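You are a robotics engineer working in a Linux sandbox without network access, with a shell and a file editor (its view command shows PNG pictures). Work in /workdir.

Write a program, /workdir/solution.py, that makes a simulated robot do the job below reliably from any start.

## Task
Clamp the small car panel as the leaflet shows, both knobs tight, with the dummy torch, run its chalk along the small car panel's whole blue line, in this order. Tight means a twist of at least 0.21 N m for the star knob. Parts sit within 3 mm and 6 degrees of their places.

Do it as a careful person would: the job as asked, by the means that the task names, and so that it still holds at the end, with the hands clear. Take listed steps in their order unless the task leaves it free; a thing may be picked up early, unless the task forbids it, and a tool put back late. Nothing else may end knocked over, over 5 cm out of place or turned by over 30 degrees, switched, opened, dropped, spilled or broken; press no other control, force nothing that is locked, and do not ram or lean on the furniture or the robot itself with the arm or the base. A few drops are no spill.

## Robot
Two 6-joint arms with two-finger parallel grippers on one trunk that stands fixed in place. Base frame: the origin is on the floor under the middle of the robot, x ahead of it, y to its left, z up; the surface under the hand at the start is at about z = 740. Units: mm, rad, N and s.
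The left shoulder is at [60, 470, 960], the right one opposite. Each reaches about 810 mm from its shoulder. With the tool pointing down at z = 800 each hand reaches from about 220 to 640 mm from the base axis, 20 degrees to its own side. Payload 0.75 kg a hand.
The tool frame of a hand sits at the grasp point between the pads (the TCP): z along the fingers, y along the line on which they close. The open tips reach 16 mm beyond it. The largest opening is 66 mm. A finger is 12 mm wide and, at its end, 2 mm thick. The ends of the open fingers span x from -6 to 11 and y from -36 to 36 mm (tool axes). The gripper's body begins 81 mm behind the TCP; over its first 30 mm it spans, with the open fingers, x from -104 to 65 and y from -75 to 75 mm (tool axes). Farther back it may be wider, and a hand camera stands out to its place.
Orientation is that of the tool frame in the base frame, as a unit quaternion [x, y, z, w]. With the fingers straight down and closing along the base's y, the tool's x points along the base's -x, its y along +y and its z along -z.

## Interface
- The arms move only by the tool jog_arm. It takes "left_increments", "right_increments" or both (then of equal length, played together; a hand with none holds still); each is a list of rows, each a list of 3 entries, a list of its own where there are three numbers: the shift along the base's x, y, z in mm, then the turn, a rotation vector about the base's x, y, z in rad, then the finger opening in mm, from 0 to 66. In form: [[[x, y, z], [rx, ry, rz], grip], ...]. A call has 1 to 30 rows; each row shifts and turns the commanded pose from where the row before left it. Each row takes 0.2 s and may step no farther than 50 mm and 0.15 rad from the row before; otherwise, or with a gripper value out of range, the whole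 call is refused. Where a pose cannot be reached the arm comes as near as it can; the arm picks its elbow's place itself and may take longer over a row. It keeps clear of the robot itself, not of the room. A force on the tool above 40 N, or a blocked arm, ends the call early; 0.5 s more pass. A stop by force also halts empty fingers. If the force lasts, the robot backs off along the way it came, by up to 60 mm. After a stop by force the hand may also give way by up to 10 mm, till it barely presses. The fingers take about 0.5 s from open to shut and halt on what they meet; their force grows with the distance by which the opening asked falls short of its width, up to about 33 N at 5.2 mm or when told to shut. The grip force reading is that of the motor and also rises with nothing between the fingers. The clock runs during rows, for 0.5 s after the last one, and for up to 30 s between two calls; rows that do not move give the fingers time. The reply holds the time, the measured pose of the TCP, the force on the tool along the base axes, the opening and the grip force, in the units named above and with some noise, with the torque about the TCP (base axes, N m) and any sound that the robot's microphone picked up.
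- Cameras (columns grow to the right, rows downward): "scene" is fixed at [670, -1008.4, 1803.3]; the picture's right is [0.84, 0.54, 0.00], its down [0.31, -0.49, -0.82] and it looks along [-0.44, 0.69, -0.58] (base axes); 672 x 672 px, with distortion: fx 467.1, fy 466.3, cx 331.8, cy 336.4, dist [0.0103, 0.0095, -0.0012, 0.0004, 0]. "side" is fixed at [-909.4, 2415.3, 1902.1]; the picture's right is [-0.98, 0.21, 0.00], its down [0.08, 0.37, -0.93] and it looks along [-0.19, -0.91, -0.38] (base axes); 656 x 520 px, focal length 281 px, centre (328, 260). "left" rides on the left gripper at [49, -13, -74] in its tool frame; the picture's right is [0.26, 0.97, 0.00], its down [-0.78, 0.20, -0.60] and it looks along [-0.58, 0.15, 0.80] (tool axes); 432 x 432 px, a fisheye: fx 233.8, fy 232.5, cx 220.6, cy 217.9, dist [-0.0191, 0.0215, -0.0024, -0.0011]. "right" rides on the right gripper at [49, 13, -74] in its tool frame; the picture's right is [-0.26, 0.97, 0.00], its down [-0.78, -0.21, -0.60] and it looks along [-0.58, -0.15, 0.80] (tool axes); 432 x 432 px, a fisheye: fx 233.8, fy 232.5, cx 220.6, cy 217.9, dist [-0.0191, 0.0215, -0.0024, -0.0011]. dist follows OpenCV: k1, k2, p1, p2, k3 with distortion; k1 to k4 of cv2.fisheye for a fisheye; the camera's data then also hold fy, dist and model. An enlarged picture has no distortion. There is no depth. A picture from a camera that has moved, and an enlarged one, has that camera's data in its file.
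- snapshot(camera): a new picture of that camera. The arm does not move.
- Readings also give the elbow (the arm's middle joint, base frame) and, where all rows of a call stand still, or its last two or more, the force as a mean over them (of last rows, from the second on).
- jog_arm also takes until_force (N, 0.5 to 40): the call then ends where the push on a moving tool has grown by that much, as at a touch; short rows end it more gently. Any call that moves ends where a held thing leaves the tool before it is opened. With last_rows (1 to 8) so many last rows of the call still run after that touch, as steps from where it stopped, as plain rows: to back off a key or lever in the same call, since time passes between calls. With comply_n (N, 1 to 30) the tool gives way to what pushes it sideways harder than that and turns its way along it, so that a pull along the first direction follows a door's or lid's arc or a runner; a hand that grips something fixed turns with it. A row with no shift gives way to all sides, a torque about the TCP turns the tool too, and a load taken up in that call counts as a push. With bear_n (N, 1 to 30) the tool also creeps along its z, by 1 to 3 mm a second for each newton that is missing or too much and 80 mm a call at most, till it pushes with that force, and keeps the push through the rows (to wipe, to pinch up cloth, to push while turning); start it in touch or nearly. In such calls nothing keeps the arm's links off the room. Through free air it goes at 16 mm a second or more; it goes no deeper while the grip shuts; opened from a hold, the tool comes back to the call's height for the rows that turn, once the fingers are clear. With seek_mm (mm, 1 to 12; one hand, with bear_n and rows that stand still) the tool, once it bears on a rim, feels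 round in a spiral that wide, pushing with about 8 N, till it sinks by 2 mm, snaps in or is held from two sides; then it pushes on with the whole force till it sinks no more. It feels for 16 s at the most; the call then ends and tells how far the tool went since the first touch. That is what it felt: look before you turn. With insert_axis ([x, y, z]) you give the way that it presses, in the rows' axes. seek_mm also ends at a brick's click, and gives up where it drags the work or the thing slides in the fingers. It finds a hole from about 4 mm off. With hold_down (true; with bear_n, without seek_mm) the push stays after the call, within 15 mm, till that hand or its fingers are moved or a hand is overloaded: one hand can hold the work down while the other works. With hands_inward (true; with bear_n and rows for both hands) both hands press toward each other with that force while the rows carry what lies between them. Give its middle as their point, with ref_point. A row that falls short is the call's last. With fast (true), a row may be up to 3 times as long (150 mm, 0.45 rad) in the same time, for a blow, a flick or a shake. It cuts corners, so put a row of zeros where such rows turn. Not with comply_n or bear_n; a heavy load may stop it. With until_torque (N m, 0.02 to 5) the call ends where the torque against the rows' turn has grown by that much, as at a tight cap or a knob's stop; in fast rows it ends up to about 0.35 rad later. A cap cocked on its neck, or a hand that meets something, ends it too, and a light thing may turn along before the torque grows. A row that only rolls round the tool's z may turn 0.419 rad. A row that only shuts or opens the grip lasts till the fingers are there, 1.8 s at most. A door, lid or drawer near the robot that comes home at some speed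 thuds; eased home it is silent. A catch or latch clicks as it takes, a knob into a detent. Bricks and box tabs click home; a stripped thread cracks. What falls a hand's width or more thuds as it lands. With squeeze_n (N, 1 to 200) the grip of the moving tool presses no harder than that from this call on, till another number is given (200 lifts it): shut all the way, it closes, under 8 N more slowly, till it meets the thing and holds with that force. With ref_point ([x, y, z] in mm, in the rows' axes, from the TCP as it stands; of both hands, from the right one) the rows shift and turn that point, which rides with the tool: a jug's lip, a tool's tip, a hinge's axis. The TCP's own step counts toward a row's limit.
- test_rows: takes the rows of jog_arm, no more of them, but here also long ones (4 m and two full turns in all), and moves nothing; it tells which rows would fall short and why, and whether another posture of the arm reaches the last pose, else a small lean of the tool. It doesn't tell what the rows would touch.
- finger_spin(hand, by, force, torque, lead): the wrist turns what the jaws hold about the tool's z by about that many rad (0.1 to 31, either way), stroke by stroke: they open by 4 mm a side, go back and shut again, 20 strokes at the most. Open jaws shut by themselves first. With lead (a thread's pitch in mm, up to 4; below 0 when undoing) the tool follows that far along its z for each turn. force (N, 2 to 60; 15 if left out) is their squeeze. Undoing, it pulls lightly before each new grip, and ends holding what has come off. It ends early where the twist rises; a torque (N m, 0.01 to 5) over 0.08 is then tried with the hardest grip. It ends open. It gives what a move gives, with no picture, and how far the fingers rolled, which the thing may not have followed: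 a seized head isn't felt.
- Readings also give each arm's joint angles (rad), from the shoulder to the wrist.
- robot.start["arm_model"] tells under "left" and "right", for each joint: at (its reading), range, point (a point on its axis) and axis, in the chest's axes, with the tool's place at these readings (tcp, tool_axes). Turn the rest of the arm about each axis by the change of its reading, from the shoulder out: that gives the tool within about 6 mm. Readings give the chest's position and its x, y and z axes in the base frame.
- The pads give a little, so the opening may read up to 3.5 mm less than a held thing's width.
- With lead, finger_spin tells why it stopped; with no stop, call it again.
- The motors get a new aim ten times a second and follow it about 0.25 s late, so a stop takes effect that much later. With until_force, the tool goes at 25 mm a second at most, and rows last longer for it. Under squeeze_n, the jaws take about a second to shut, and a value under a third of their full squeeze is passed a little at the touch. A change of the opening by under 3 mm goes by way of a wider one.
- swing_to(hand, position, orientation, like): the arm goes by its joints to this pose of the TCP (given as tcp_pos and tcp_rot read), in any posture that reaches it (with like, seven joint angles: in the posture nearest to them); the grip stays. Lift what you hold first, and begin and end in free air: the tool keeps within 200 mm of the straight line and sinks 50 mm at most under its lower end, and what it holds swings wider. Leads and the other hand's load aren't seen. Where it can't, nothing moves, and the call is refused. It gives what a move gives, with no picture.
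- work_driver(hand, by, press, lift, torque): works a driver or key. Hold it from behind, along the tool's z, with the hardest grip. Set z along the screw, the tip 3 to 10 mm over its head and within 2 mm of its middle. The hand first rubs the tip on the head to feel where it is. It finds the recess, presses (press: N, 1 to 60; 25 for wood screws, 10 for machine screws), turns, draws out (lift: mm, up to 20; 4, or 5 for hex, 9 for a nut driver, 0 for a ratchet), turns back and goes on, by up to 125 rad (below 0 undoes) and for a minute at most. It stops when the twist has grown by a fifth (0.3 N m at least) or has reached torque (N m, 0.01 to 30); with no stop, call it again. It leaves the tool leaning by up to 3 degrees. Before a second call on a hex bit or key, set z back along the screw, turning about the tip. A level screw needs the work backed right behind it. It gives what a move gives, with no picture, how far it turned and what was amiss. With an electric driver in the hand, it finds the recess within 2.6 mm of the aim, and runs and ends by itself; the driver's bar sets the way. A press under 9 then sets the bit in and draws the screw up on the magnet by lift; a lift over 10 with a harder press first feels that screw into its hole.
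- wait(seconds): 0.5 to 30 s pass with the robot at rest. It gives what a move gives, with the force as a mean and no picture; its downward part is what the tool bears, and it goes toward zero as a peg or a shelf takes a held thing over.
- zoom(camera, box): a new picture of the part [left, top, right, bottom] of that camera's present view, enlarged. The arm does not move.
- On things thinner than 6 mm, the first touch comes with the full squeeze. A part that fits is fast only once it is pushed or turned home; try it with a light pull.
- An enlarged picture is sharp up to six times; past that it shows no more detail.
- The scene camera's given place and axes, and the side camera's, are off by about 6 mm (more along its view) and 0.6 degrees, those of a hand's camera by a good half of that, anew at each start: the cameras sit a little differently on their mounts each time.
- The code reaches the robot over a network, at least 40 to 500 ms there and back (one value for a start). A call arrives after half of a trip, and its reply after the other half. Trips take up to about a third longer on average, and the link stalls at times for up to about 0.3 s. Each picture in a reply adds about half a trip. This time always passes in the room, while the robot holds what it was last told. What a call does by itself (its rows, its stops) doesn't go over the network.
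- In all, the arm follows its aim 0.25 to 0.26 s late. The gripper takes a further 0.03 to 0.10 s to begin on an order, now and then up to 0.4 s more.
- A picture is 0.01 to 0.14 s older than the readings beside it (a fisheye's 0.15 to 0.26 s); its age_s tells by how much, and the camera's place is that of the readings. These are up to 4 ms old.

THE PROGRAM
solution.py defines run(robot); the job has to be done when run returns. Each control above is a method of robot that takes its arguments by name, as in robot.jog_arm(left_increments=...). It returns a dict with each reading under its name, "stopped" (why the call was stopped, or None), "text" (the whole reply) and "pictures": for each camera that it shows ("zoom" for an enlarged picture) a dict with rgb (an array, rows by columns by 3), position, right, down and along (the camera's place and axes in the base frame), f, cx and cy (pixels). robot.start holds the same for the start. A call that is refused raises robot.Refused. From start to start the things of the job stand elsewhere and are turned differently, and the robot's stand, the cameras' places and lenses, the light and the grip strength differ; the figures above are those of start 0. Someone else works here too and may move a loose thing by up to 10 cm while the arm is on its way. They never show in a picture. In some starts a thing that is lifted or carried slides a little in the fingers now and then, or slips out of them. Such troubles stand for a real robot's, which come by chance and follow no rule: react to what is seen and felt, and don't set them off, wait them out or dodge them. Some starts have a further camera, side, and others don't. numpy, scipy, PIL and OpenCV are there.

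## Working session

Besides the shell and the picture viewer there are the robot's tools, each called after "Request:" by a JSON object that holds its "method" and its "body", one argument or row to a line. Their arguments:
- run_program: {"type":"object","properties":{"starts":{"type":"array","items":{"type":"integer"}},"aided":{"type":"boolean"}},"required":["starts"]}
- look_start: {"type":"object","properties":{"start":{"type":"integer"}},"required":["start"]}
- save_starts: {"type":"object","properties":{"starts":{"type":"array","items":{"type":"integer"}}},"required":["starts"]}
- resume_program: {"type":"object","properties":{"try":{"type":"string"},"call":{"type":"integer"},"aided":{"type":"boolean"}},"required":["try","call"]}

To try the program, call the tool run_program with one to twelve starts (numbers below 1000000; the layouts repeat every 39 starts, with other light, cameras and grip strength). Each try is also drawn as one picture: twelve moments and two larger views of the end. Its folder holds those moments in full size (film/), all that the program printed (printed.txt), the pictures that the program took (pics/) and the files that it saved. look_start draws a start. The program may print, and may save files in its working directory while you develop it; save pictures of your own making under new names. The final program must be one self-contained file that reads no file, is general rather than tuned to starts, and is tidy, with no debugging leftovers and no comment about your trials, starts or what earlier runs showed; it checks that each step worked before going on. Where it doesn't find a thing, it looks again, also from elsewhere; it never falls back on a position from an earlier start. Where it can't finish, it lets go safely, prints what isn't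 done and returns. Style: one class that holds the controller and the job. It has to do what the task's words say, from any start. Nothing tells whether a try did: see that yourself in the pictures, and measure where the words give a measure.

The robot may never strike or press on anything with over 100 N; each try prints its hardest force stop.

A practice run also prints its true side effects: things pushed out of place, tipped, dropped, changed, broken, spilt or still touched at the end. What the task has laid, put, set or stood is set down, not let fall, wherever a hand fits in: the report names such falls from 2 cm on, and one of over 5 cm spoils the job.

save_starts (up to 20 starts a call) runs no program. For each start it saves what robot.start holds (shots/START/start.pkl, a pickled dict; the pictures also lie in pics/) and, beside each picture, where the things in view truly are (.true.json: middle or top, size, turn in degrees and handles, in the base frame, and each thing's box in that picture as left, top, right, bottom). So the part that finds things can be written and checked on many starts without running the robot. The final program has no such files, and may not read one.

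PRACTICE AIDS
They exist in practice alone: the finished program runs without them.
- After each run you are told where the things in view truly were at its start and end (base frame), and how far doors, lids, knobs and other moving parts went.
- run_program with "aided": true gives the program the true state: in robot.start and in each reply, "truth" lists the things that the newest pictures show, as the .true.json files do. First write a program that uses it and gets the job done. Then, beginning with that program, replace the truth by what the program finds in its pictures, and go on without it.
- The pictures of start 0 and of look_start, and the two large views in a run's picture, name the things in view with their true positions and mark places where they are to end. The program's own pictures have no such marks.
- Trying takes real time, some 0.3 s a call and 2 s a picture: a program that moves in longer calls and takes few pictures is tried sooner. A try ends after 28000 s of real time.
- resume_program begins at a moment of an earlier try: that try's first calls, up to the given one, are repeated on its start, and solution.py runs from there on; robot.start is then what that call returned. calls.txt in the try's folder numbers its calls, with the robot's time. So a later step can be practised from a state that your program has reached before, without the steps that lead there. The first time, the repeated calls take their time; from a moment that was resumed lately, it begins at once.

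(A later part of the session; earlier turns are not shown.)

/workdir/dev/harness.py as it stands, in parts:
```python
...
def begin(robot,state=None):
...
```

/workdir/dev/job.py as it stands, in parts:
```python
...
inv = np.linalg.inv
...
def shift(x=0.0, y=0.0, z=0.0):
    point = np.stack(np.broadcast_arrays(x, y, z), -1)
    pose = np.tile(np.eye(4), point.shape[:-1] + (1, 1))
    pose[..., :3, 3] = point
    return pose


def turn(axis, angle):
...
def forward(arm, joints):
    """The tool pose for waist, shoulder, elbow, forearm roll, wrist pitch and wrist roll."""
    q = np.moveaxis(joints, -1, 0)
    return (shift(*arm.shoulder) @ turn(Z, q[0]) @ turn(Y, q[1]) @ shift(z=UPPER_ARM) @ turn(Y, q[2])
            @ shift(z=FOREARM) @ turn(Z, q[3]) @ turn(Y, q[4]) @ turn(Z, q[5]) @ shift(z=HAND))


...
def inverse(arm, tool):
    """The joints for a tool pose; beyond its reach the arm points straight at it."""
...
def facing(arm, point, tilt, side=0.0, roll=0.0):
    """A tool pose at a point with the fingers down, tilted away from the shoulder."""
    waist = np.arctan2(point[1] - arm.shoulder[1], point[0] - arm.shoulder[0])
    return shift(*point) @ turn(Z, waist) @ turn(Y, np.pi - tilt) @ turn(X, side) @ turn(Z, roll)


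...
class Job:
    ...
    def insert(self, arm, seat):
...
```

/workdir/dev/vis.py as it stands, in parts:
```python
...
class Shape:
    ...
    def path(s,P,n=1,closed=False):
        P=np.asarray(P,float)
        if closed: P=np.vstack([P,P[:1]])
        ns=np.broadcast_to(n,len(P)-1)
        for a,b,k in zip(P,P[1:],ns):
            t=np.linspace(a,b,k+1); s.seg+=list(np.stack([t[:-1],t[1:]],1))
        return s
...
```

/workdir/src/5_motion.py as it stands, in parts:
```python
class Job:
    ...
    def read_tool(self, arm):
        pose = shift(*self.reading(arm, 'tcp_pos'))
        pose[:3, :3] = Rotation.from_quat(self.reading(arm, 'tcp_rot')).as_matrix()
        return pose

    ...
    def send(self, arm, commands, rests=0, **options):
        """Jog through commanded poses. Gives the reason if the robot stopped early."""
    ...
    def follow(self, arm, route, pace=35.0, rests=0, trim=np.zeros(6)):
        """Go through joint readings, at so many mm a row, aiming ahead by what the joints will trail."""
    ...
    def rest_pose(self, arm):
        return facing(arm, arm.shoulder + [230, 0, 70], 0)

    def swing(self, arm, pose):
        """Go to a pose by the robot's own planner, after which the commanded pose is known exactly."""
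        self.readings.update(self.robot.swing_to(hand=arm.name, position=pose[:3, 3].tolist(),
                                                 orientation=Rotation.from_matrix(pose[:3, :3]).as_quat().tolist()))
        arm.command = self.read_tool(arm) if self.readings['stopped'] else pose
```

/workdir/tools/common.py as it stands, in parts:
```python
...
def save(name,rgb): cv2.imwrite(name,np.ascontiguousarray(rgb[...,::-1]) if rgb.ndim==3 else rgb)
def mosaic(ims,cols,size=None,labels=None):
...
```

```bash
cd /workdir; wc -l dev/job.py; ls src; grep -v calib runs/016_start0/log.txt | cut -c1-150 | grep -v stock
```

```text
1304 dev/job.py
1_geom.py
2_shapes.py
3_vision.py
4_maps.py
5_motion.py
6_calib.py
7_find.py
8_plan.py
90_hands.py
20 23 jig [np.float64(0.47), np.float64(0.7), np.float64(0.48), np.float64(0.73), np.float64(0.29), np.float64(0.49), np.float64(0.25), np.float64(0.2
61 103 MARK survey real 134 cpu 15
61 103 == plan rail left 0.1 tilt 9 [401.7 323.3 743.7] [507.  103.1 755.7] True
61 103 route 0.0 [array([382., -20., 958.]), array([ 290., -470., 1042.]), array([ 290., -470., 1030.])]
63 108 route 0.0 [array([ 278.,  472., 1039.]), array([408., 323., 870.]), array([408., 323., 821.])]
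65 112 locate rail 0.88 [-1.3 -0.5  0.5 -0.7  0.1 -0. ]
67 114 locate rail 0.86 [-0.6 -0.2  0.7 -0.   0.1 -0. ]
67 114   lower [ -0.2   0.6 -19.6] F 0.0 sag 0.0 [0.1 0.3 1.3]
68 115   lower [  0.4   0.7 -15.2] F -0.1 sag 0.6 [ 0.9 -0.8  1.2]
69 116   lower [ 0.2  0.4 -9.4] F 0.9 sag -0.2 [-0.3 -0.5  2.2]
70 117   lower [ 0.1  0.3 -4.7] F 0.4 sag 0.0 [-0.1 -0.2  1.7]
71 118   lower [ 0.1 -0.2  0.3] F 0.2 sag -0.3 [-0.8  0.2  1.5]
72 119 gripped 29.5 33.5 [ 0.2 -0.   0.4 -0.3 -0.   0.3]
73 121 route 0.0 [array([406., 323., 861.]), array([513., 103., 873.]), array([513., 103., 861.])]
76 125 held rail 0.77 [ 0.4  0.   0.5 -0.3 -0.3  0. ] w 29.5
76 125 jig 0.56 [ 0.6  0.2  1.   0.   0.1 -0.1]
79 127 held rail 0.74 [-0.1 -0.   0.1 -0.1  0.   0. ] w 29.5
79 127 jig 0.55 [-0.4 -0.3  0.  -0.   0.  -0.1]
79 127   lower [ 2.1 -1.5 -5.4] F 0.0 sag 0.0 [ 0.3 -1.2 -1.6]
80 129   lower [ 2.2 -1.9 -3.3] F 1.6 sag -0.5 [-6.8  5.7  0. ]
81 129   lower [ 0.6 -0.7  1. ] F 0.8 sag -3.3 [-6.8  5.2 -0.8]
81 129   lower [  0.4  -0.7 -55.8] F 0.0 sag 0.0 [-6.8  5.2 -0.8]
82 130   lower [  0.4  -0.6 -51.9] F -0.6 sag 0.2 [-6.6  5.1 -1.4]
83 131   lower [ -0.2   0.1 -49.3] F -2.0 sag 1.6 [-2.7  2.7 -2.8]
84 132   lower [ -0.9   0.7 -47.5] F -0.2 sag 3.7 [-3.6  2.3 -1. ]
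85 133   lower [ -0.9   0.4 -44.1] F 1.2 sag 4.3 [-1.4  0.9  0.4]
86 134   lower [ -0.6   0.3 -39.7] F -0.9 sag 3.8 [ 0.2 -1.7 -1.7]
87 135   lower [ -0.7   0.4 -36.8] F -0.1 sag 4.8 [-0.1 -0.6 -0.9]
88 136   lower [  0.3  -0.4 -32.2] F -0.2 sag 4.3 [ 0.8 -0.6 -1. ]
89 136   lower [  0.4  -0.2 -28.1] F 0.2 sag 4.2 [-1.2  1.7 -0.6]
90 137   lower [  0.5   0.  -24.1] F 0.0 sag 4.2 [-1.   1.8 -0.8]
91 138   lower [  0.3  -0.3 -19.3] F -1.2 sag 3.5 [-1.2  1.  -2. ]
92 139   lower [ -0.    0.1 -15.9] F 0.4 sag 4.0 [ 0.5  0.6 -0.4]
93 140   lower [ -0.4   0.2 -12.2] F -0.6 sag 4.3 [ 0.3 -0.2 -1.4]
94 141   lower [-0.  0. -9.] F -0.8 sag 5.0 [ 0.4 -0.4 -1.6]
95 142   lower [ 0.1 -0.4 -4. ] F -0.2 sag 4.1 [-1.9  2.4 -1. ]
96 143   lower [-0.6  0.1 -2.3] F 0.9 sag 6.2 [-0.9  1.4  0.1]
97 144   lower [-1.   0.5 -1.5] F 8.6 sag 7.7 [ 2.2 -3.3  7.8]
99 144 held rail 0.72 [-0.  -0.   0.1 -0.1 -0.4 -0.1] w 29.5
99 144 jig 0.75 [ 1.6 -0.2 -1.5  0.1  0.   0.1]
99 144 inserted rail [ 0.3 -0.7  0.3  0.2 -0.2 -0.1]
102 149 MARK rail1 real 201 cpu 16
102 149 == plan rail left 3.3 tilt 16 [400.8 398.3 744. ] [350. -64. 740.] False
102 149 route 1.4 [array([516., 102., 891.]), array([405., 398., 891.]), array([405., 398., 821.])]
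104 154 locate rail 0.88 [-1.8 -0.7  0.5 -0.3  0.2 -0.3]
106 156 locate rail 0.85 [-0.1  0.   0.5  0.4 -0.2  0. ]
106 156   lower [ -1.1  -1.3 -18.8] F 0.0 sag 0.0 [-0.1 -0.5  1.7]
107 157   lower [ -0.4  -0.  -13.5] F -0.6 sag -0.3 [-0.9 -0.5  1.1]
108 158   lower [-0.8  0.4 -9. ] F 0.7 sag 0.2 [0.8 0.7 2.4]
109 159   lower [-0.5 -0.2 -4.9] F -0.3 sag 1.1 [1.2 0.2 1.4]
110 160   lower [ 0.2 -0.5  0.4] F -0.4 sag 0.7 [1.1 0.  1.3]
111 161 gripped 29.5 33.0 [ 0.6  0.1  0.4 -0.4 -0.1 -0.1]
112 163 route 1.4 [array([402., 399., 861.]), array([350., -68., 861.]), array([350., -68., 791.])]
114 169 held rail 0.79 [-0.1 -0.5 -1.8 -0.5  0.1  0.2] w 29.5
115 172   lower [ 2.7 -0.2 -7.7] F 0.0 sag 0.0 [-2.8  5.7 -0.8]
116 172   lower [ 2.7 -0.5 -6.1] F 0.6 sag 0.4 [-4.7  6.5 -0.2]
117 173   lower [ 0.9  1.5 -5.3] F 1.0 sag 1.7 [-5.6  7.9  0.2]
118 174   lower [-0.2  2.1 -5.4] F 3.0 sag 3.8 [-1.8  1.8  2.2]
120 178 == plan rail right 0.3 tilt 16 [350. -64. 740.] [ 499.1 -100.9  755. ] True
120 178 route 0.0 [array([354., -70., 870.]), array([ 290.,  470., 1042.]), array([ 290.,  470., 1030.])]
122 184 route 0.0 [array([ 292., -466., 1041.]), array([350., -68., 870.]), array([350., -68., 817.])]
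124 188 locate rail 0.9 [ 0.  -2.1  0.3  0.   0.   0. ]
126 191 locate rail 0.85 [-0.2  0.5  0.4 -0.  -0.  -0.1]
126 191   lower [  0.6   0.  -19.5] F 0.0 sag 0.0 [0.4 0.9 1.6]
127 192   lower [  1.3   1.6 -12.7] F -0.3 sag -1.8 [-1.8 -2.3  1.3]
128 193   lower [ 1.8  2.5 -6.2] F -0.3 sag -3.2 [-4.1 -6.1  1.3]
129 194   lower [ 0.2  1.2 -0.8] F -1.0 sag -3.6 [-4.2 -5.6  0.6]
130 194   lower [-0.   1.1 -0.6] F 0.2 sag -3.0 [-4.6 -4.6  1.8]
131 195   lower [-1.1 -0.3 -0.2] F 0.0 sag -2.8 [-3.3 -4.9  1.6]
132 196 gripped 29.8 33.2 [ 1.   0.2 -0.2 -0.6  0.5 -0.4]
133 198 route 2.4 [array([350., -70., 908.]), array([ 503., -101.,  908.]), array([ 503., -101.,  861.])]
   [134] STOP jog_arm stopped in row 7 (right hand): the held thing left the tool; the commanded pose is now the measured one
136 200 held rail 0.46 [  0.    0.7  -1.7   6.7 -10.2  -4.8] w 0.0
136 200 jig 0.51 [-2.2  1.   3.9  0.  -0.2 -0.1]
140 211 held rail 0.21 [ 1.9  0.7 -1.6  3.  -0.6  1.9] w 0.0
140 211 jig 0.67 [-0.6 -0.5 -1.2 -0.3  0.1  0.1]
140 211   lower [ -1.4  -5.5 -18.8] F 0.0 sag 0.0 [0.7 1.3 2.2]
141 212   lower [ -0.2  -4.  -15. ] F -0.8 sag -2.1 [2.  1.3 1.4]
142 213   lower [  1.1  -2.6 -11.4] F -1.9 sag -4.1 [2.3 2.4 0.3]
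143 214   lower [ 0.4 -1.3 -8.9] F -0.7 sag -5.1 [3.1 3.6 1.5]
144 215   lower [ 0.2  0.3 -6.8] F -0.9 sag -5.6 [2.4 2.6 1.3]
145 216   lower [-0.1  0.1 -6.8] F -1.7 sag -4.2 [1.4 1.3 0.5]
146 217   lower [-0.1  0.4 -5.9] F -1.4 sag -3.6 [3.1 1.4 0.8]
147 218   lower [-0.2  0.4 -5.8] F 0.1 sag -2.3 [-0.6 -1.1  2.3]
148 218   lower [-0.3  0.3 -4.5] F -0.5 sag -2.0 [-0.3 -0.9  1.7]
149 219   lower [-0.3  0.4 -3.2] F -1.1 sag -1.8 [ 0.2 -2.2  1.1]
150 220   lower [-0.6  0.3 -2. ] F -1.5 sag -1.6 [-1.8 -2.1  0.7]
151 221   lower [-0.5  0.5 -0.9] F 0.3 sag -1.2 [-0.4 -0.3  2.5]
152 222   lower [-1.   0.2 -0.9] F 0.7 sag -0.3 [-0.1  0.1  2.9]
153 223   lower [-1.1 -0.1 -0.2] F 0.0 sag -0.3 [1.  1.  2.2]
153 223   lower [ -1.1  -0.3 -57. ] F 0.0 sag 0.0 [1.  1.  2.2]
154 224   lower [  0.1   0.7 -52.9] F 0.2 sag 0.0 [1.6 1.2 2.4]
155 225   lower [  1.    0.5 -48. ] F -0.5 sag -0.8 [0.1 0.2 1.7]
156 225   lower [  1.5   1.1 -42.4] F 0.3 sag -2.2 [-1.4 -1.8  2.5]
157 226   lower [  2.1   1.9 -35. ] F -1.9 sag -5.3 [-5.  -5.8  0.3]
158 227   lower [  0.5  -0.1 -31.6] F -1.8 sag -4.7 [-4.  -5.5  0.4]
159 228   lower [  0.2  -0.7 -27.5] F -0.7 sag -4.9 [-6.  -5.   1.5]
160 229   lower [ -1.5  -2.3 -25.7] F -1.6 sag -3.0 [-1.3 -2.   0.6]
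161 230   lower [ -0.7  -0.8 -22.1] F -1.3 sag -2.8 [2.4 3.1 0.9]
162 231   lower [ -0.7  -1.  -20.1] F 0.2 sag -0.7 [1.7 2.1 2.4]
163 232   lower [ -0.1  -0.3 -17.2] F -0.6 sag 0.3 [1.1 1.2 1.6]
164 232   lower [  0.1  -0.  -13.2] F -0.5 sag 0.3 [1.5 0.8 1.7]
165 233   lower [-0.1 -0.1 -8.8] F -0.5 sag -0.1 [0.7 1.5 1.7]
166 234   lower [ 0.1 -0.1 -5.1] F -0.8 sag 0.2 [1.  0.2 1.4]
167 235   lower [-0.1 -0.2 -1. ] F -0.8 sag 0.1 [0.  0.5 1.4]
168 236   lower [0.4 0.5 0.8] F -0.9 sag -0.6 [1.  1.8 1.3]
170 236 held rail 0.06 [-0.1 -0.5  0.2 -0.8  0.4  0.2] w 0.0
170 236 jig 0.85 [ 0.6  1.4  0.1  0.3 -0.  -0. ]
170 236 inserted rail [ 3.7 -0.9 -3.1 -1.   2.8  1.6]
173 241 MARK rail2 real 299 cpu 17
173 241 == plan pin left 1.9 tilt 1 [405.5 267.8 744.7] [492.4 105.  758. ] True
173 241 route 0.0 [array([497., -95., 870.]), array([ 290., -470., 1042.]), array([ 290., -470., 1030.])]
175 246 route 0.0 [array([ 277.,  472., 1039.]), array([409., 268., 870.]), array([409., 268., 835.])]
178 250 locate pin 0.61 [-1.4  0.3  2.2  0.4  0.3  0. ]
181 252 locate pin 0.66 [-0.3 -0.2  1.2  0.1 -0.7 -0. ]
181 252   lower [ -1.6  -0.1 -20.3] F 0.0 sag 0.0 [-0.6  0.4  1.5]
182 254   lower [ -0.5  -0.4 -16.1] F -0.2 sag 0.9 [0.4 0.1 1.3]
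183 255   lower [ -0.3  -0.8 -11.8] F 0.3 sag 1.6 [ 0.9 -0.3  1.8]
184 256   lower [-0.4 -0.5 -6.5] F -0.4 sag 1.2 [0.4 1.2 1.1]
185 256   lower [ 0.4 -0.  -0.5] F 0.3 sag 0.2 [-0.4  1.2  1.8]
186 257   lower [ 0.6 -0.   0.4] F -0.1 sag -0.2 [-0.7  1.4  1.4]
187 258 gripped 8.4 33.3 [ 1.1 -0.1  0.4 -0.2 -1.5 -0.3]
188 260 route 1.4 [array([409., 265., 881.]), array([494., 103., 881.]), array([494., 103., 837.])]
191 264 held pin 0.66 [ 0.1  0.2 -0.3  0.6 -0.3  0. ] w 8.6
191 264 jig 0.7 [ 0.5 -1.6 -2.7 -1.1 -0.5 -0.1]
194 267 held pin 0.63 [ 0.1 -0.   0.4 -0.3 -0.5  0. ] w 8.6
194 267 jig 0.69 [-0.1  0.2  0.2  0.1 -0.  -0.1]
194 267   lower [ 2.  -1.2 -8.4] F 0.0 sag 0.0 [-2.   0.4  0.4]
195 268   lower [ 1.7 -1.2 -6. ] F 1.1 sag -1.0 [-6.5  4.1  1.5]
196 269   lower [ 0.2  0.3 -5.4] F 0.1 sag 0.0 [-6.5  4.3  0.5]
197 270   lower [-0.2 -0.4 -3.9] F 0.1 sag 0.0 [-5.4  3.5  0.5]
198 271   lower [-0.8  0.2 -2.6] F 0.4 sag 0.2 [-2.1  0.6  0.8]
199 272   lower [-1.2  0.4 -2.4] F 1.1 sag 1.5 [-0.3  0.   1.5]
200 273   lower [-1.2  0.2  0.4] F 0.0 sag 0.3 [ 1.1 -0.9  0.4]
200 273   lower [ -1.   -0.1 -18.6] F 0.0 sag 0.0 [ 1.1 -0.9  0.4]
201 274   lower [ -1.   -0.1 -16.1] F 0.5 sag 1.5 [ 0.9 -1.3  0.9]
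202 274   lower [ -0.6   0.  -12.7] F 1.7 sag 2.1 [ 0.9 -0.5  2.1]
203 276   lower [-0.5 -0.3 -8.8] F 1.1 sag 2.2 [ 1.3 -0.5  1.5]
204 276   lower [-0.6 -0.4 -5.3] F 1.2 sag 2.7 [0.3 0.  1.6]
205 277   lower [-1.1 -0.  -4.9] F 9.2 sag 6.4 [ 3.7 -2.2  9.6]
207 277 held pin 0.31 [-1.4  0.2  0.2  0.4  2.  -0. ] w 8.6
207 277 jig 0.67 [ 0.3  0.1 -0.1  0.3  0.5  0.1]
207 277 inserted pin [-0.3 -0.3  2.2 -0.8  0.1  0.3]
Traceback (most recent call last):
  File "/workdir/dev/harness.py", line 51, in steps
    for name,f in todo: f(); j.mark(name)
                        ~^^
  File "solution.py", line 5, in <lambda>
    steps(j,[('survey',j.survey),('rail1',lambda:j.mount('rail')),('rail2',lambda:j.mount('rail')),('pin1',lambda:j.mount('pin'))])
                                                                                                                  ~~~~~~~^^^^^^^
  File "/workdir/dev/job.py", line 1297, in mount
    raise RuntimeError('insert')
RuntimeError: insert
208 279 MARK error real 356 cpu 18
```

```bash
cd /workdir && cat > tools/m.py <<'E'
import sys; from common import *
d=sys.argv[1]; cols=int(sys.argv[2]); size=int(sys.argv[3]); ims=[]
files=sorted(glob.glob(f'/workdir/runs/{d}/dbg/*.jpg'))
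for a in sys.argv[4:]:
    lo,hi=(a.split('-')*2)[:2]
    ims+=[cv2.imread(f)[...,::-1] for f in files if int(lo)<=int(f[-8:-4])<=int(hi)]
save('/workdir/tmp/a.png',mosaic(ims,cols,size))
E
python3 tools/m.py 016_start0 3 600 78 79 99 181 193 194 206 207 135
```

```text
(no output)
```

View /workdir/tmp/a.png

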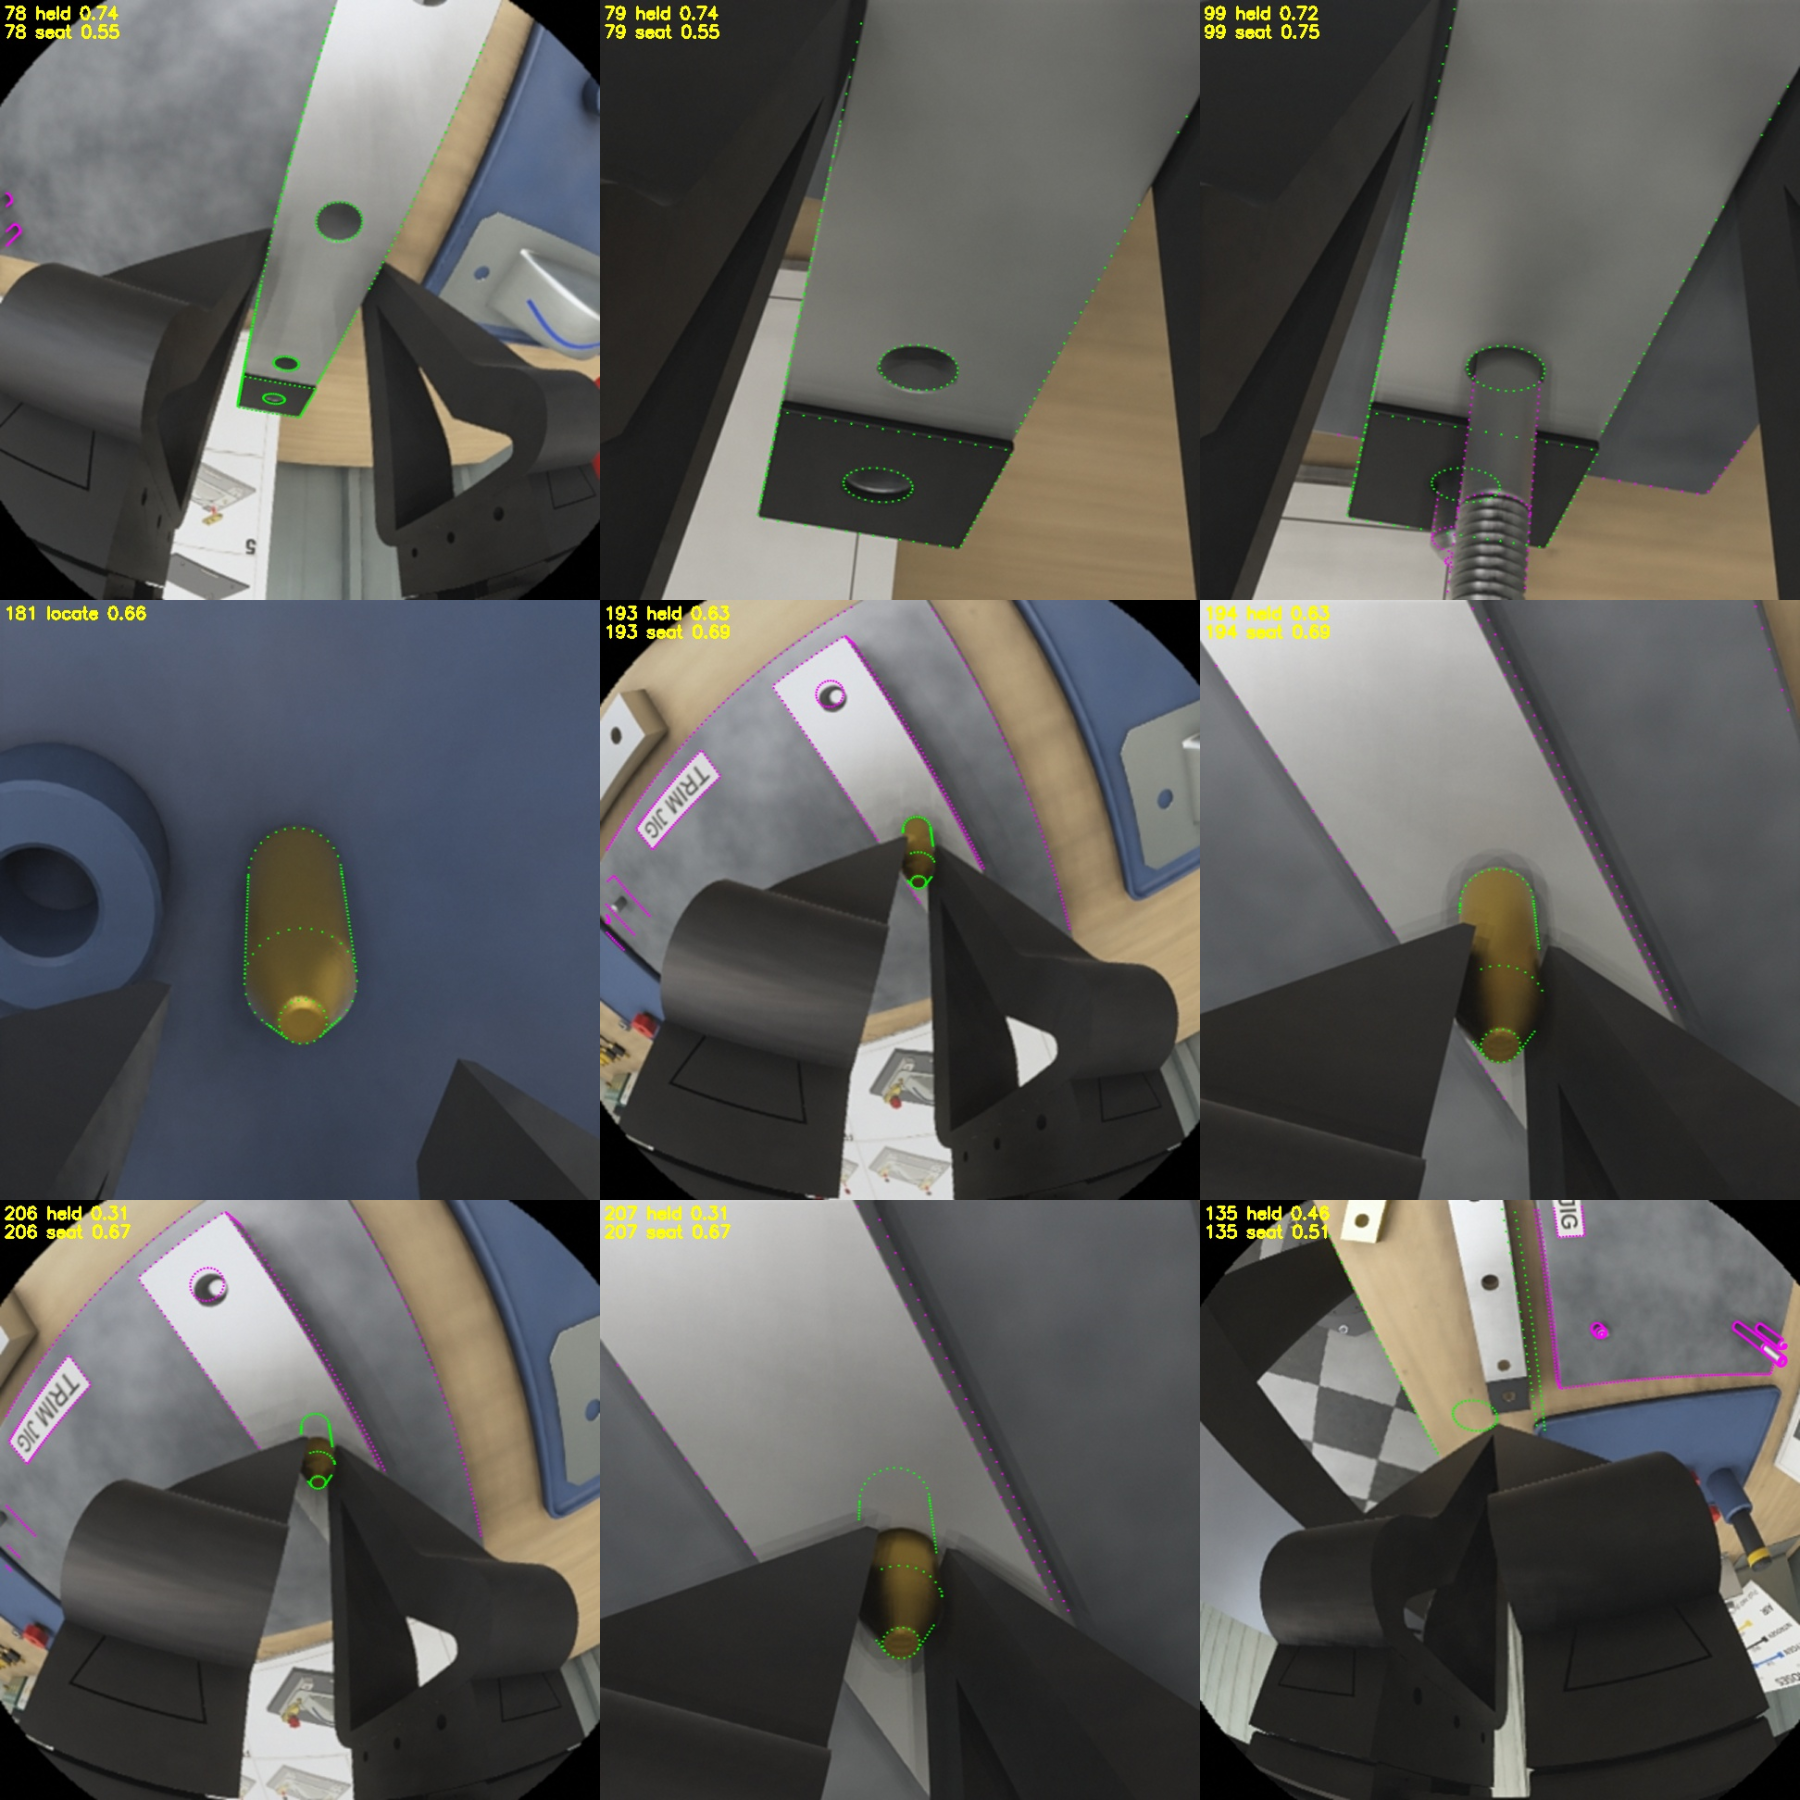

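```bash
cd /workdir && cat > solution.py <<'E'
import sys; sys.path.insert(0,'/workdir/dev')
from harness import *
def run(robot):
    j=begin(robot); arm=j.arms[0]
    for a in j.arms: j.swing(a,j.rest_pose(a))
    T=facing(arm,[500,100,860],.25)
    j.follow(arm,[inverse(arm,shift(z=30)@T),inverse(arm,T)],rests=4)
    def rep(tag):
        q=inverse(arm,arm.command); r=inverse(arm,j.read_tool(arm)); ja=np.array(j.readings['left_joint angles'])
        print(tag,'cmd',(inv(F)@arm.command)[:3,3],'got',(inv(F)@j.read_tool(arm))[:3,3],'lag',(q-r)*1e3,'ja',(ja-ja0)*1e3)
    F=shift(*j.read_tool(arm)[:3,3])@turn(Z,inverse(arm,T)[0]); ja0=np.array(j.readings['left_joint angles'])
    def step(k,d,rests=0):
        q=inverse(arm,arm.command); q[k]+=d; j.send(arm,[forward(arm,q)],rests); rep('q%d %+.0f'%(k,d*1e3))
    rep('start')
    for _ in range(4): step(4,1e-5)
    for k in (4,3):
        for d in [.002]*6+[-.002]*6: step(k,d)
    for d in [.002]*6+[-.002]*7: step(0,d)
    for d in [.003]*8: step(1,d)
    for _ in range(3): j.send(arm,[],1); rep('still')
E
```

```text
(no output)
```

Request:
{"method": "run_program", "body": {
  "starts": [0],
  "aided": true
}}

```text
start 0: the program ran to its end; ended at 54 s after 55 calls; force stops 0; side effects: none; picture: runs/017_start0/film.png
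truly, at the start (base frame, mm): trim jig middle [505.0, -5.0, 777.0], turned -94.0 degrees; jig rail middle [409.0, 393.0, 756.0], turned -90.0 degrees; locating pin middle [411.0, 263.0, 763.0], turned 70.0 degrees; jig rail middle [408.0, 318.0, 756.0], turned -90.0 degrees; locating pin middle [335.0, 198.0, 763.0], turned -71.0 degrees; small car panel middle [556.0, 322.0, 771.0], turned -90.0 degrees; jig strap middle [396.0, -266.0, 751.0], turned 17.0 degrees; jig strap middle [315.0, 37.0, 746.0], turned 146.0 degrees; thrust collar middle [313.0, -321.0, 744.0], turned 66.0 degrees; thrust collar middle [511.0, -417.0, 744.0], turned -10.0 degrees; star knob middle [519.0, -294.0, 756.0], turned -26.0 degrees; star knob middle [582.0, -387.0, 752.0], turned 77.0 degrees; dummy torch middle [581.0, -318.0, 810.0], turned -90.0 degrees; blue clamp tray middle [497.0, -277.0, 772.0], turned -90.0 degrees; blue panel tray middle [456.0, 322.0, 749.0], turned -90.0 degrees
truly, at the end (base frame, mm): trim jig middle [505.0, -5.0, 777.0], turned -94.0 degrees; jig rail middle [409.0, 393.0, 756.0], turned -90.0 degrees; locating pin middle [411.0, 263.0, 763.0], turned 70.0 degrees; jig rail middle [408.0, 318.0, 756.0], turned -90.0 degrees; locating pin middle [335.0, 198.0, 763.0], turned -71.0 degrees; small car panel middle [556.0, 322.0, 771.0], turned -90.0 degrees; jig strap middle [396.0, -266.0, 751.0], turned 17.0 degrees; jig strap middle [315.0, 37.0, 746.0], turned 146.0 degrees; thrust collar middle [313.0, -321.0, 744.0], turned 66.0 degrees; thrust collar middle [511.0, -417.0, 744.0], turned -10.0 degrees; star knob middle [519.0, -294.0, 756.0], turned -26.0 degrees; star knob middle [582.0, -387.0, 752.0], turned 77.0 degrees; dummy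 torch middle [581.0, -318.0, 810.0], turned -90.0 degrees; blue panel tray middle [456.0, 322.0, 749.0], turned -90.0 degrees; jig leaflet middle [758.0, -100.0, 873.0], turned -86.0 degrees; black hose middle [408.0, -645.0, 744.0]
```

```bash
cd /workdir && cat runs/017_start0/log.txt
```

```text
start cmd [3.  1.3 8.2] got [ 0. -0.  0.] lag [  4.3  -6.3 -15.3  -6.7  10.5   9.1] ja [0. 0. 0. 0. 0. 0. 0.]
q4 +0 cmd [3.  1.3 8.2] got [-0.1  0.  -0.3] lag [  4.2  -6.2 -16.6  -6.7  11.6   9. ] ja [0. 0. 0. 0. 0. 0. 0.]
q4 +0 cmd [3.  1.3 8.2] got [-0.2 -0.1 -0.5] lag [  4.1  -7.4 -14.8  -5.8   9.2   8.5] ja [0. 0. 0. 0. 0. 0. 0.]
q4 +0 cmd [3.  1.3 8.2] got [-0.3  0.2 -0.7] lag [  3.6  -7.5 -15.3  -5.4   9.7   5.9] ja [0. 0. 0. 0. 0. 0. 0.]
q4 +0 cmd [3.  1.3 8.2] got [-0.3  0.1 -0.9] lag [  3.7  -7.5 -16.   -5.4  10.4   6.1] ja [0. 0. 0. 1. 0. 0. 0.]
q4 +2 cmd [2.6 1.3 8.1] got [-0.5  0.1 -1.1] lag [  3.7  -7.2 -17.2  -5.4  13.4   6. ] ja [0. 0. 0. 1. 0. 0. 0.]
q4 +2 cmd [2.2 1.3 8. ] got [-3.5  0.1 -4. ] lag [  3.9 -11.1 -17.3  -5.8   2.3   9. ] ja [ 0.  4.  0.  1.  2. 12.  0.]
q4 +2 cmd [1.9 1.3 7.9] got [-3.3  0.1 -4. ] lag [  4.  -11.7 -16.3  -5.8   3.8   9.1] ja [ 0.  6.  0.  1.  2. 12.  0.]
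q4 +2 cmd [1.5 1.3 7.8] got [-3.3  0.1 -4. ] lag [  3.  -12.4 -14.7  -2.5   3.8   6.6] ja [ 0.  6.  0.  0.  2. 12.  0.]
q4 +2 cmd [1.1 1.3 7.7] got [-3.2  0.1 -4. ] lag [  3.  -12.9 -13.8  -2.5   5.4   6.6] ja [ 0.  6.  0.  0.  2. 12.  0.]
q4 +2 cmd [0.7 1.3 7.6] got [-4.9 -0.6 -3.8] lag [  3.2 -11.5 -14.5   0.6  -1.    6.1] ja [ 0.  6.  0. -2.  5. 23.  0.]
q4 -2 cmd [1.1 1.3 7.7] got [-4.4 -0.5 -3.7] lag [  3.2 -13.2 -11.    0.6  -4.8   6.1] ja [ 0.  7.  0. -6.  5. 24.  0.]
q4 -2 cmd [1.5 1.3 7.8] got [-4.3 -0.5 -3.7] lag [  3.  -13.5 -10.4   0.6  -7.    5.9] ja [ 0.  7.  0. -6.  5. 24.  0.]
q4 -2 cmd [1.9 1.3 7.9] got [-1.8 -0.7 -3. ] lag [  3.3 -14.8  -7.4   1.    0.1   5.3] ja [ 0.  7.  0. -7.  7. 14.  0.]
q4 -2 cmd [2.2 1.3 8. ] got [-1.8 -0.7 -3.1] lag [  3.3 -14.9  -7.5   1.   -1.7   5.3] ja [-2.  7.  0. -7.  7. 14.  0.]
q4 -2 cmd [2.6 1.3 8.1] got [-1.8 -0.6 -3.2] lag [  2.5 -14.3  -9.1   3.2  -1.9   5.5] ja [-2.  9.  0. -7.  7. 14.  0.]
q4 -2 cmd [3.  1.3 8.2] got [-1.8 -0.6 -3.3] lag [  2.8 -16.4  -5.2   1.7  -8.3   6.5] ja [-2.  9.  0. -7.  7. 14.  0.]
q3 +2 cmd [3.  1.7 8.2] got [-1.8 -0.6 -3.3] lag [  2.8 -16.4  -5.2   3.7  -8.3   6.5] ja [-2.  9.  0. -7.  7. 14.  0.]
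q3 +2 cmd [3.  2.  8.2] got [-0.5  0.6 -3.4] lag [  2.3 -15.4  -8.8   0.4   2.9   2. ] ja [-2.  9.  0. -7.  2.  7. -3.]
q3 +2 cmd [3.  2.3 8.2] got [-0.6  0.8 -3.5] lag [  2.  -15.   -9.8   2.4   3.6   1.6] ja [-2.  9.  0. -7.  2.  7. -5.]
q3 +2 cmd [3.  2.7 8.2] got [-0.6  0.8 -3.6] lag [  2.  -15.2  -9.9   4.4   3.8   1.6] ja [-2.  9.  0. -7.  2.  7. -5.]
q3 +2 cmd [3.  3.  8.2] got [-0.7  0.8 -3.7] lag [  1.9 -15.1 -10.4   6.5   4.2   1.5] ja [-2.  9.  0. -6.  2.  7. -5.]
q3 +2 cmd [3.  3.3 8.2] got [-0.8  0.9 -3.8] lag [  1.6 -14.9 -11.2   8.9   4.9  -1.6] ja [-2.  9.  0. -6.  2.  7. -7.]
q3 -2 cmd [3.  3.  8.2] got [-0.8  1.  -3.8] lag [  1.5 -14.6 -11.6   7.    5.1  -1.7] ja [-2.  9.  0. -6.  2.  7. -7.]
q3 -2 cmd [3.  2.7 8.2] got [-0.6  0.9 -3.7] lag [  1.7 -15.2 -10.1   4.9   4.3  -1.5] ja [-2.  9.  0. -6.  2.  7. -7.]
q3 -2 cmd [3.  2.3 8.2] got [-0.7  1.  -3.8] lag [  1.5 -15.1 -10.7   3.    4.7  -1.7] ja [-2.  9.  0. -6.  2.  7. -7.]
q3 -2 cmd [3.  2.  8.2] got [-0.7  1.  -3.9] lag [  1.3 -16.5  -8.2   1.9   1.7  -2.4] ja [-2.  9.  0. -6.  2.  7. -7.]
q3 -2 cmd [3.  1.7 8.2] got [-0.7  1.  -3.9] lag [  1.3 -16.5  -8.2  -0.1   1.7  -2.4] ja [-2.  9.  0. -6.  2.  7. -7.]
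q3 -2 cmd [3.  1.3 8.2] got [-0.8  0.3 -4. ] lag [  1.7 -17.3  -6.8   0.7  -0.3  -2.5] ja [-2.  9.  0. -6.  5.  7. -7.]
q0 +2 cmd [3.  2.5 8.2] got [-0.9  0.3 -4.2] lag [  3.7 -17.   -8.1   0.4   0.8  -0.4] ja [-2.  9.  0. -6.  7.  7. -7.]
q0 +2 cmd [3.  3.6 8.2] got [-0.9  0.3 -4.3] lag [  5.  -16.7  -9.1   2.8   2.2  -2.2] ja [-2.  9.  0. -6.  7.  7. -7.]
q0 +2 cmd [3.  4.8 8.2] got [-1.   1.6 -4.1] lag [  5.3 -16.4  -8.9   0.6   1.2   0.9] ja [-5.  9.  0. -6.  7.  7. -7.]
q0 +2 cmd [3.  5.9 8.2] got [-1.2  2.9 -4.3] lag [  4.2 -15.7 -10.9   3.6   3.   -2.9] ja [-7.  9.  0. -6.  8.  7. -8.]
q0 +2 cmd [3.  7.1 8.2] got [-2.9  4.7 -4.9] lag [  3.2 -15.7 -11.6   2.9  -5.1  -3.7] ja [-11.   9.   0.  -6.   7.  16.  -8.]
q0 +2 cmd [3.  8.2 8.2] got [-3.3  5.  -4.9] lag [  5.2 -16.2 -10.3   1.5  -8.4  -3. ] ja [-11.   9.   0.  -6.   7.  17.  -8.]
q0 -2 cmd [3.  7.1 8.2] got [-2.6  4.8 -3.9] lag [  3.7 -16.   -7.5   0.5  -9.6  -2.1] ja [-11.   9.   0.  -7.   7.  19.  -8.]
q0 -2 cmd [3.  5.9 8.2] got [-2.4  4.9 -3.7] lag [  1.7 -16.6  -5.6   0.2 -11.    0.6] ja [-11.   9.   0.  -9.   5.  19.  -7.]
q0 -2 cmd [3.  4.8 8.2] got [-2.3  4.9 -3.6] lag [ -0.2 -17.   -4.5   0.2 -11.7   0.7] ja [-11.   9.   0. -11.   5.  19.  -7.]
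q0 -2 cmd [3.  3.6 8.2] got [-2.   4.9 -3.6] lag [ -1.9 -16.8  -5.2  -0.7  -9.4   1.4] ja [-11.  11.   0. -11.   5.  19.  -5.]
q0 -2 cmd [3.  2.5 8.2] got [-1.6  4.9 -3.6] lag [ -3.9 -18.1  -2.8  -1.  -10.4   3.4] ja [-11.  11.   0. -11.   5.  19.  -5.]
q0 -2 cmd [3.  1.3 8.2] got [-1.6  4.4 -3.6] lag [ -5.1 -18.2  -2.5  -1.  -10.6   2.3] ja [ -9.  11.   0. -11.   5.  19.  -5.]
q0 -2 cmd [3.  0.2 8.2] got [-1.6  3.6 -3.7] lag [ -5.7 -18.3  -2.8  -1.  -10.1   1.1] ja [ -7.  11.   0. -11.   5.  19.  -5.]
q1 +3 cmd [2.7 0.2 6.5] got [-0.6  3.2 -3.2] lag [ -5.2 -15.3  -1.8  -0.5  -6.8   1.4] ja [ -7.  11.   0. -13.   5.  14.  -5.]
q1 +3 cmd [2.4 0.2 4.8] got [ 0.1  3.2 -3.2] lag [ -5.2 -11.9  -3.2  -0.2  -1.2   3.2] ja [ -7.  11.   0. -13.   5.  10.  -5.]
q1 +3 cmd [2.1 0.2 3. ] got [-0.4  3.3 -5.1] lag [ -5.2  -8.4 -11.1  -0.7   8.    1.5] ja [-7. 11.  0. -6.  5.  3. -5.]
q1 +3 cmd [1.8 0.2 1.3] got [-3.2  3.  -9.1] lag [ -5.2 -11.5 -11.3   1.2  -2.2   1.3] ja [-7. 18.  0. -6.  7. 14. -5.]
q1 +3 cmd [ 1.5  0.2 -0.4] got [-2.4  2.9 -9. ] lag [-5.5 -9.3 -9.9  2.7 -0.3  0.3] ja [-7. 18.  0. -7.  7. 10. -5.]
q1 +3 cmd [ 1.2  0.2 -2.1] got [ -2.3   2.8 -10.6] lag [ -4.8 -10.5  -7.2   1.1  -1.3   1.8] ja [-7. 21.  0. -7.  7. 10. -5.]
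q1 +3 cmd [ 0.9  0.2 -3.9] got [ -2.    2.8 -11.1] lag [ -5.1  -6.6 -11.4   1.8   6.4   1.2] ja [-7. 23.  0. -7.  7.  5. -5.]
q1 +3 cmd [ 0.6  0.2 -5.6] got [ -3.5   3.4 -15.5] lag [ -5.1 -13.   -7.2  -1.7  -2.4  -1.1] ja [-7. 30.  0. -7.  3. 10. -5.]
still cmd [ 0.6  0.2 -5.6] got [ -3.5   3.4 -15.5] lag [ -5.  -13.3  -6.8  -1.8  -2.7  -0.9] ja [-7. 30.  0. -7.  3. 10. -5.]
still cmd [ 0.6  0.2 -5.6] got [ -3.4   3.3 -15.5] lag [ -4.9 -13.5  -6.4  -1.8  -2.9  -0.7] ja [-7. 30.  0. -7.  3. 10. -5.]
still cmd [ 0.6  0.2 -5.6] got [ -3.3   3.2 -15.6] lag [ -4.7 -13.9  -6.   -1.8  -2.8  -0.6] ja [-5. 30.  0. -7.  2. 10. -5.]
```

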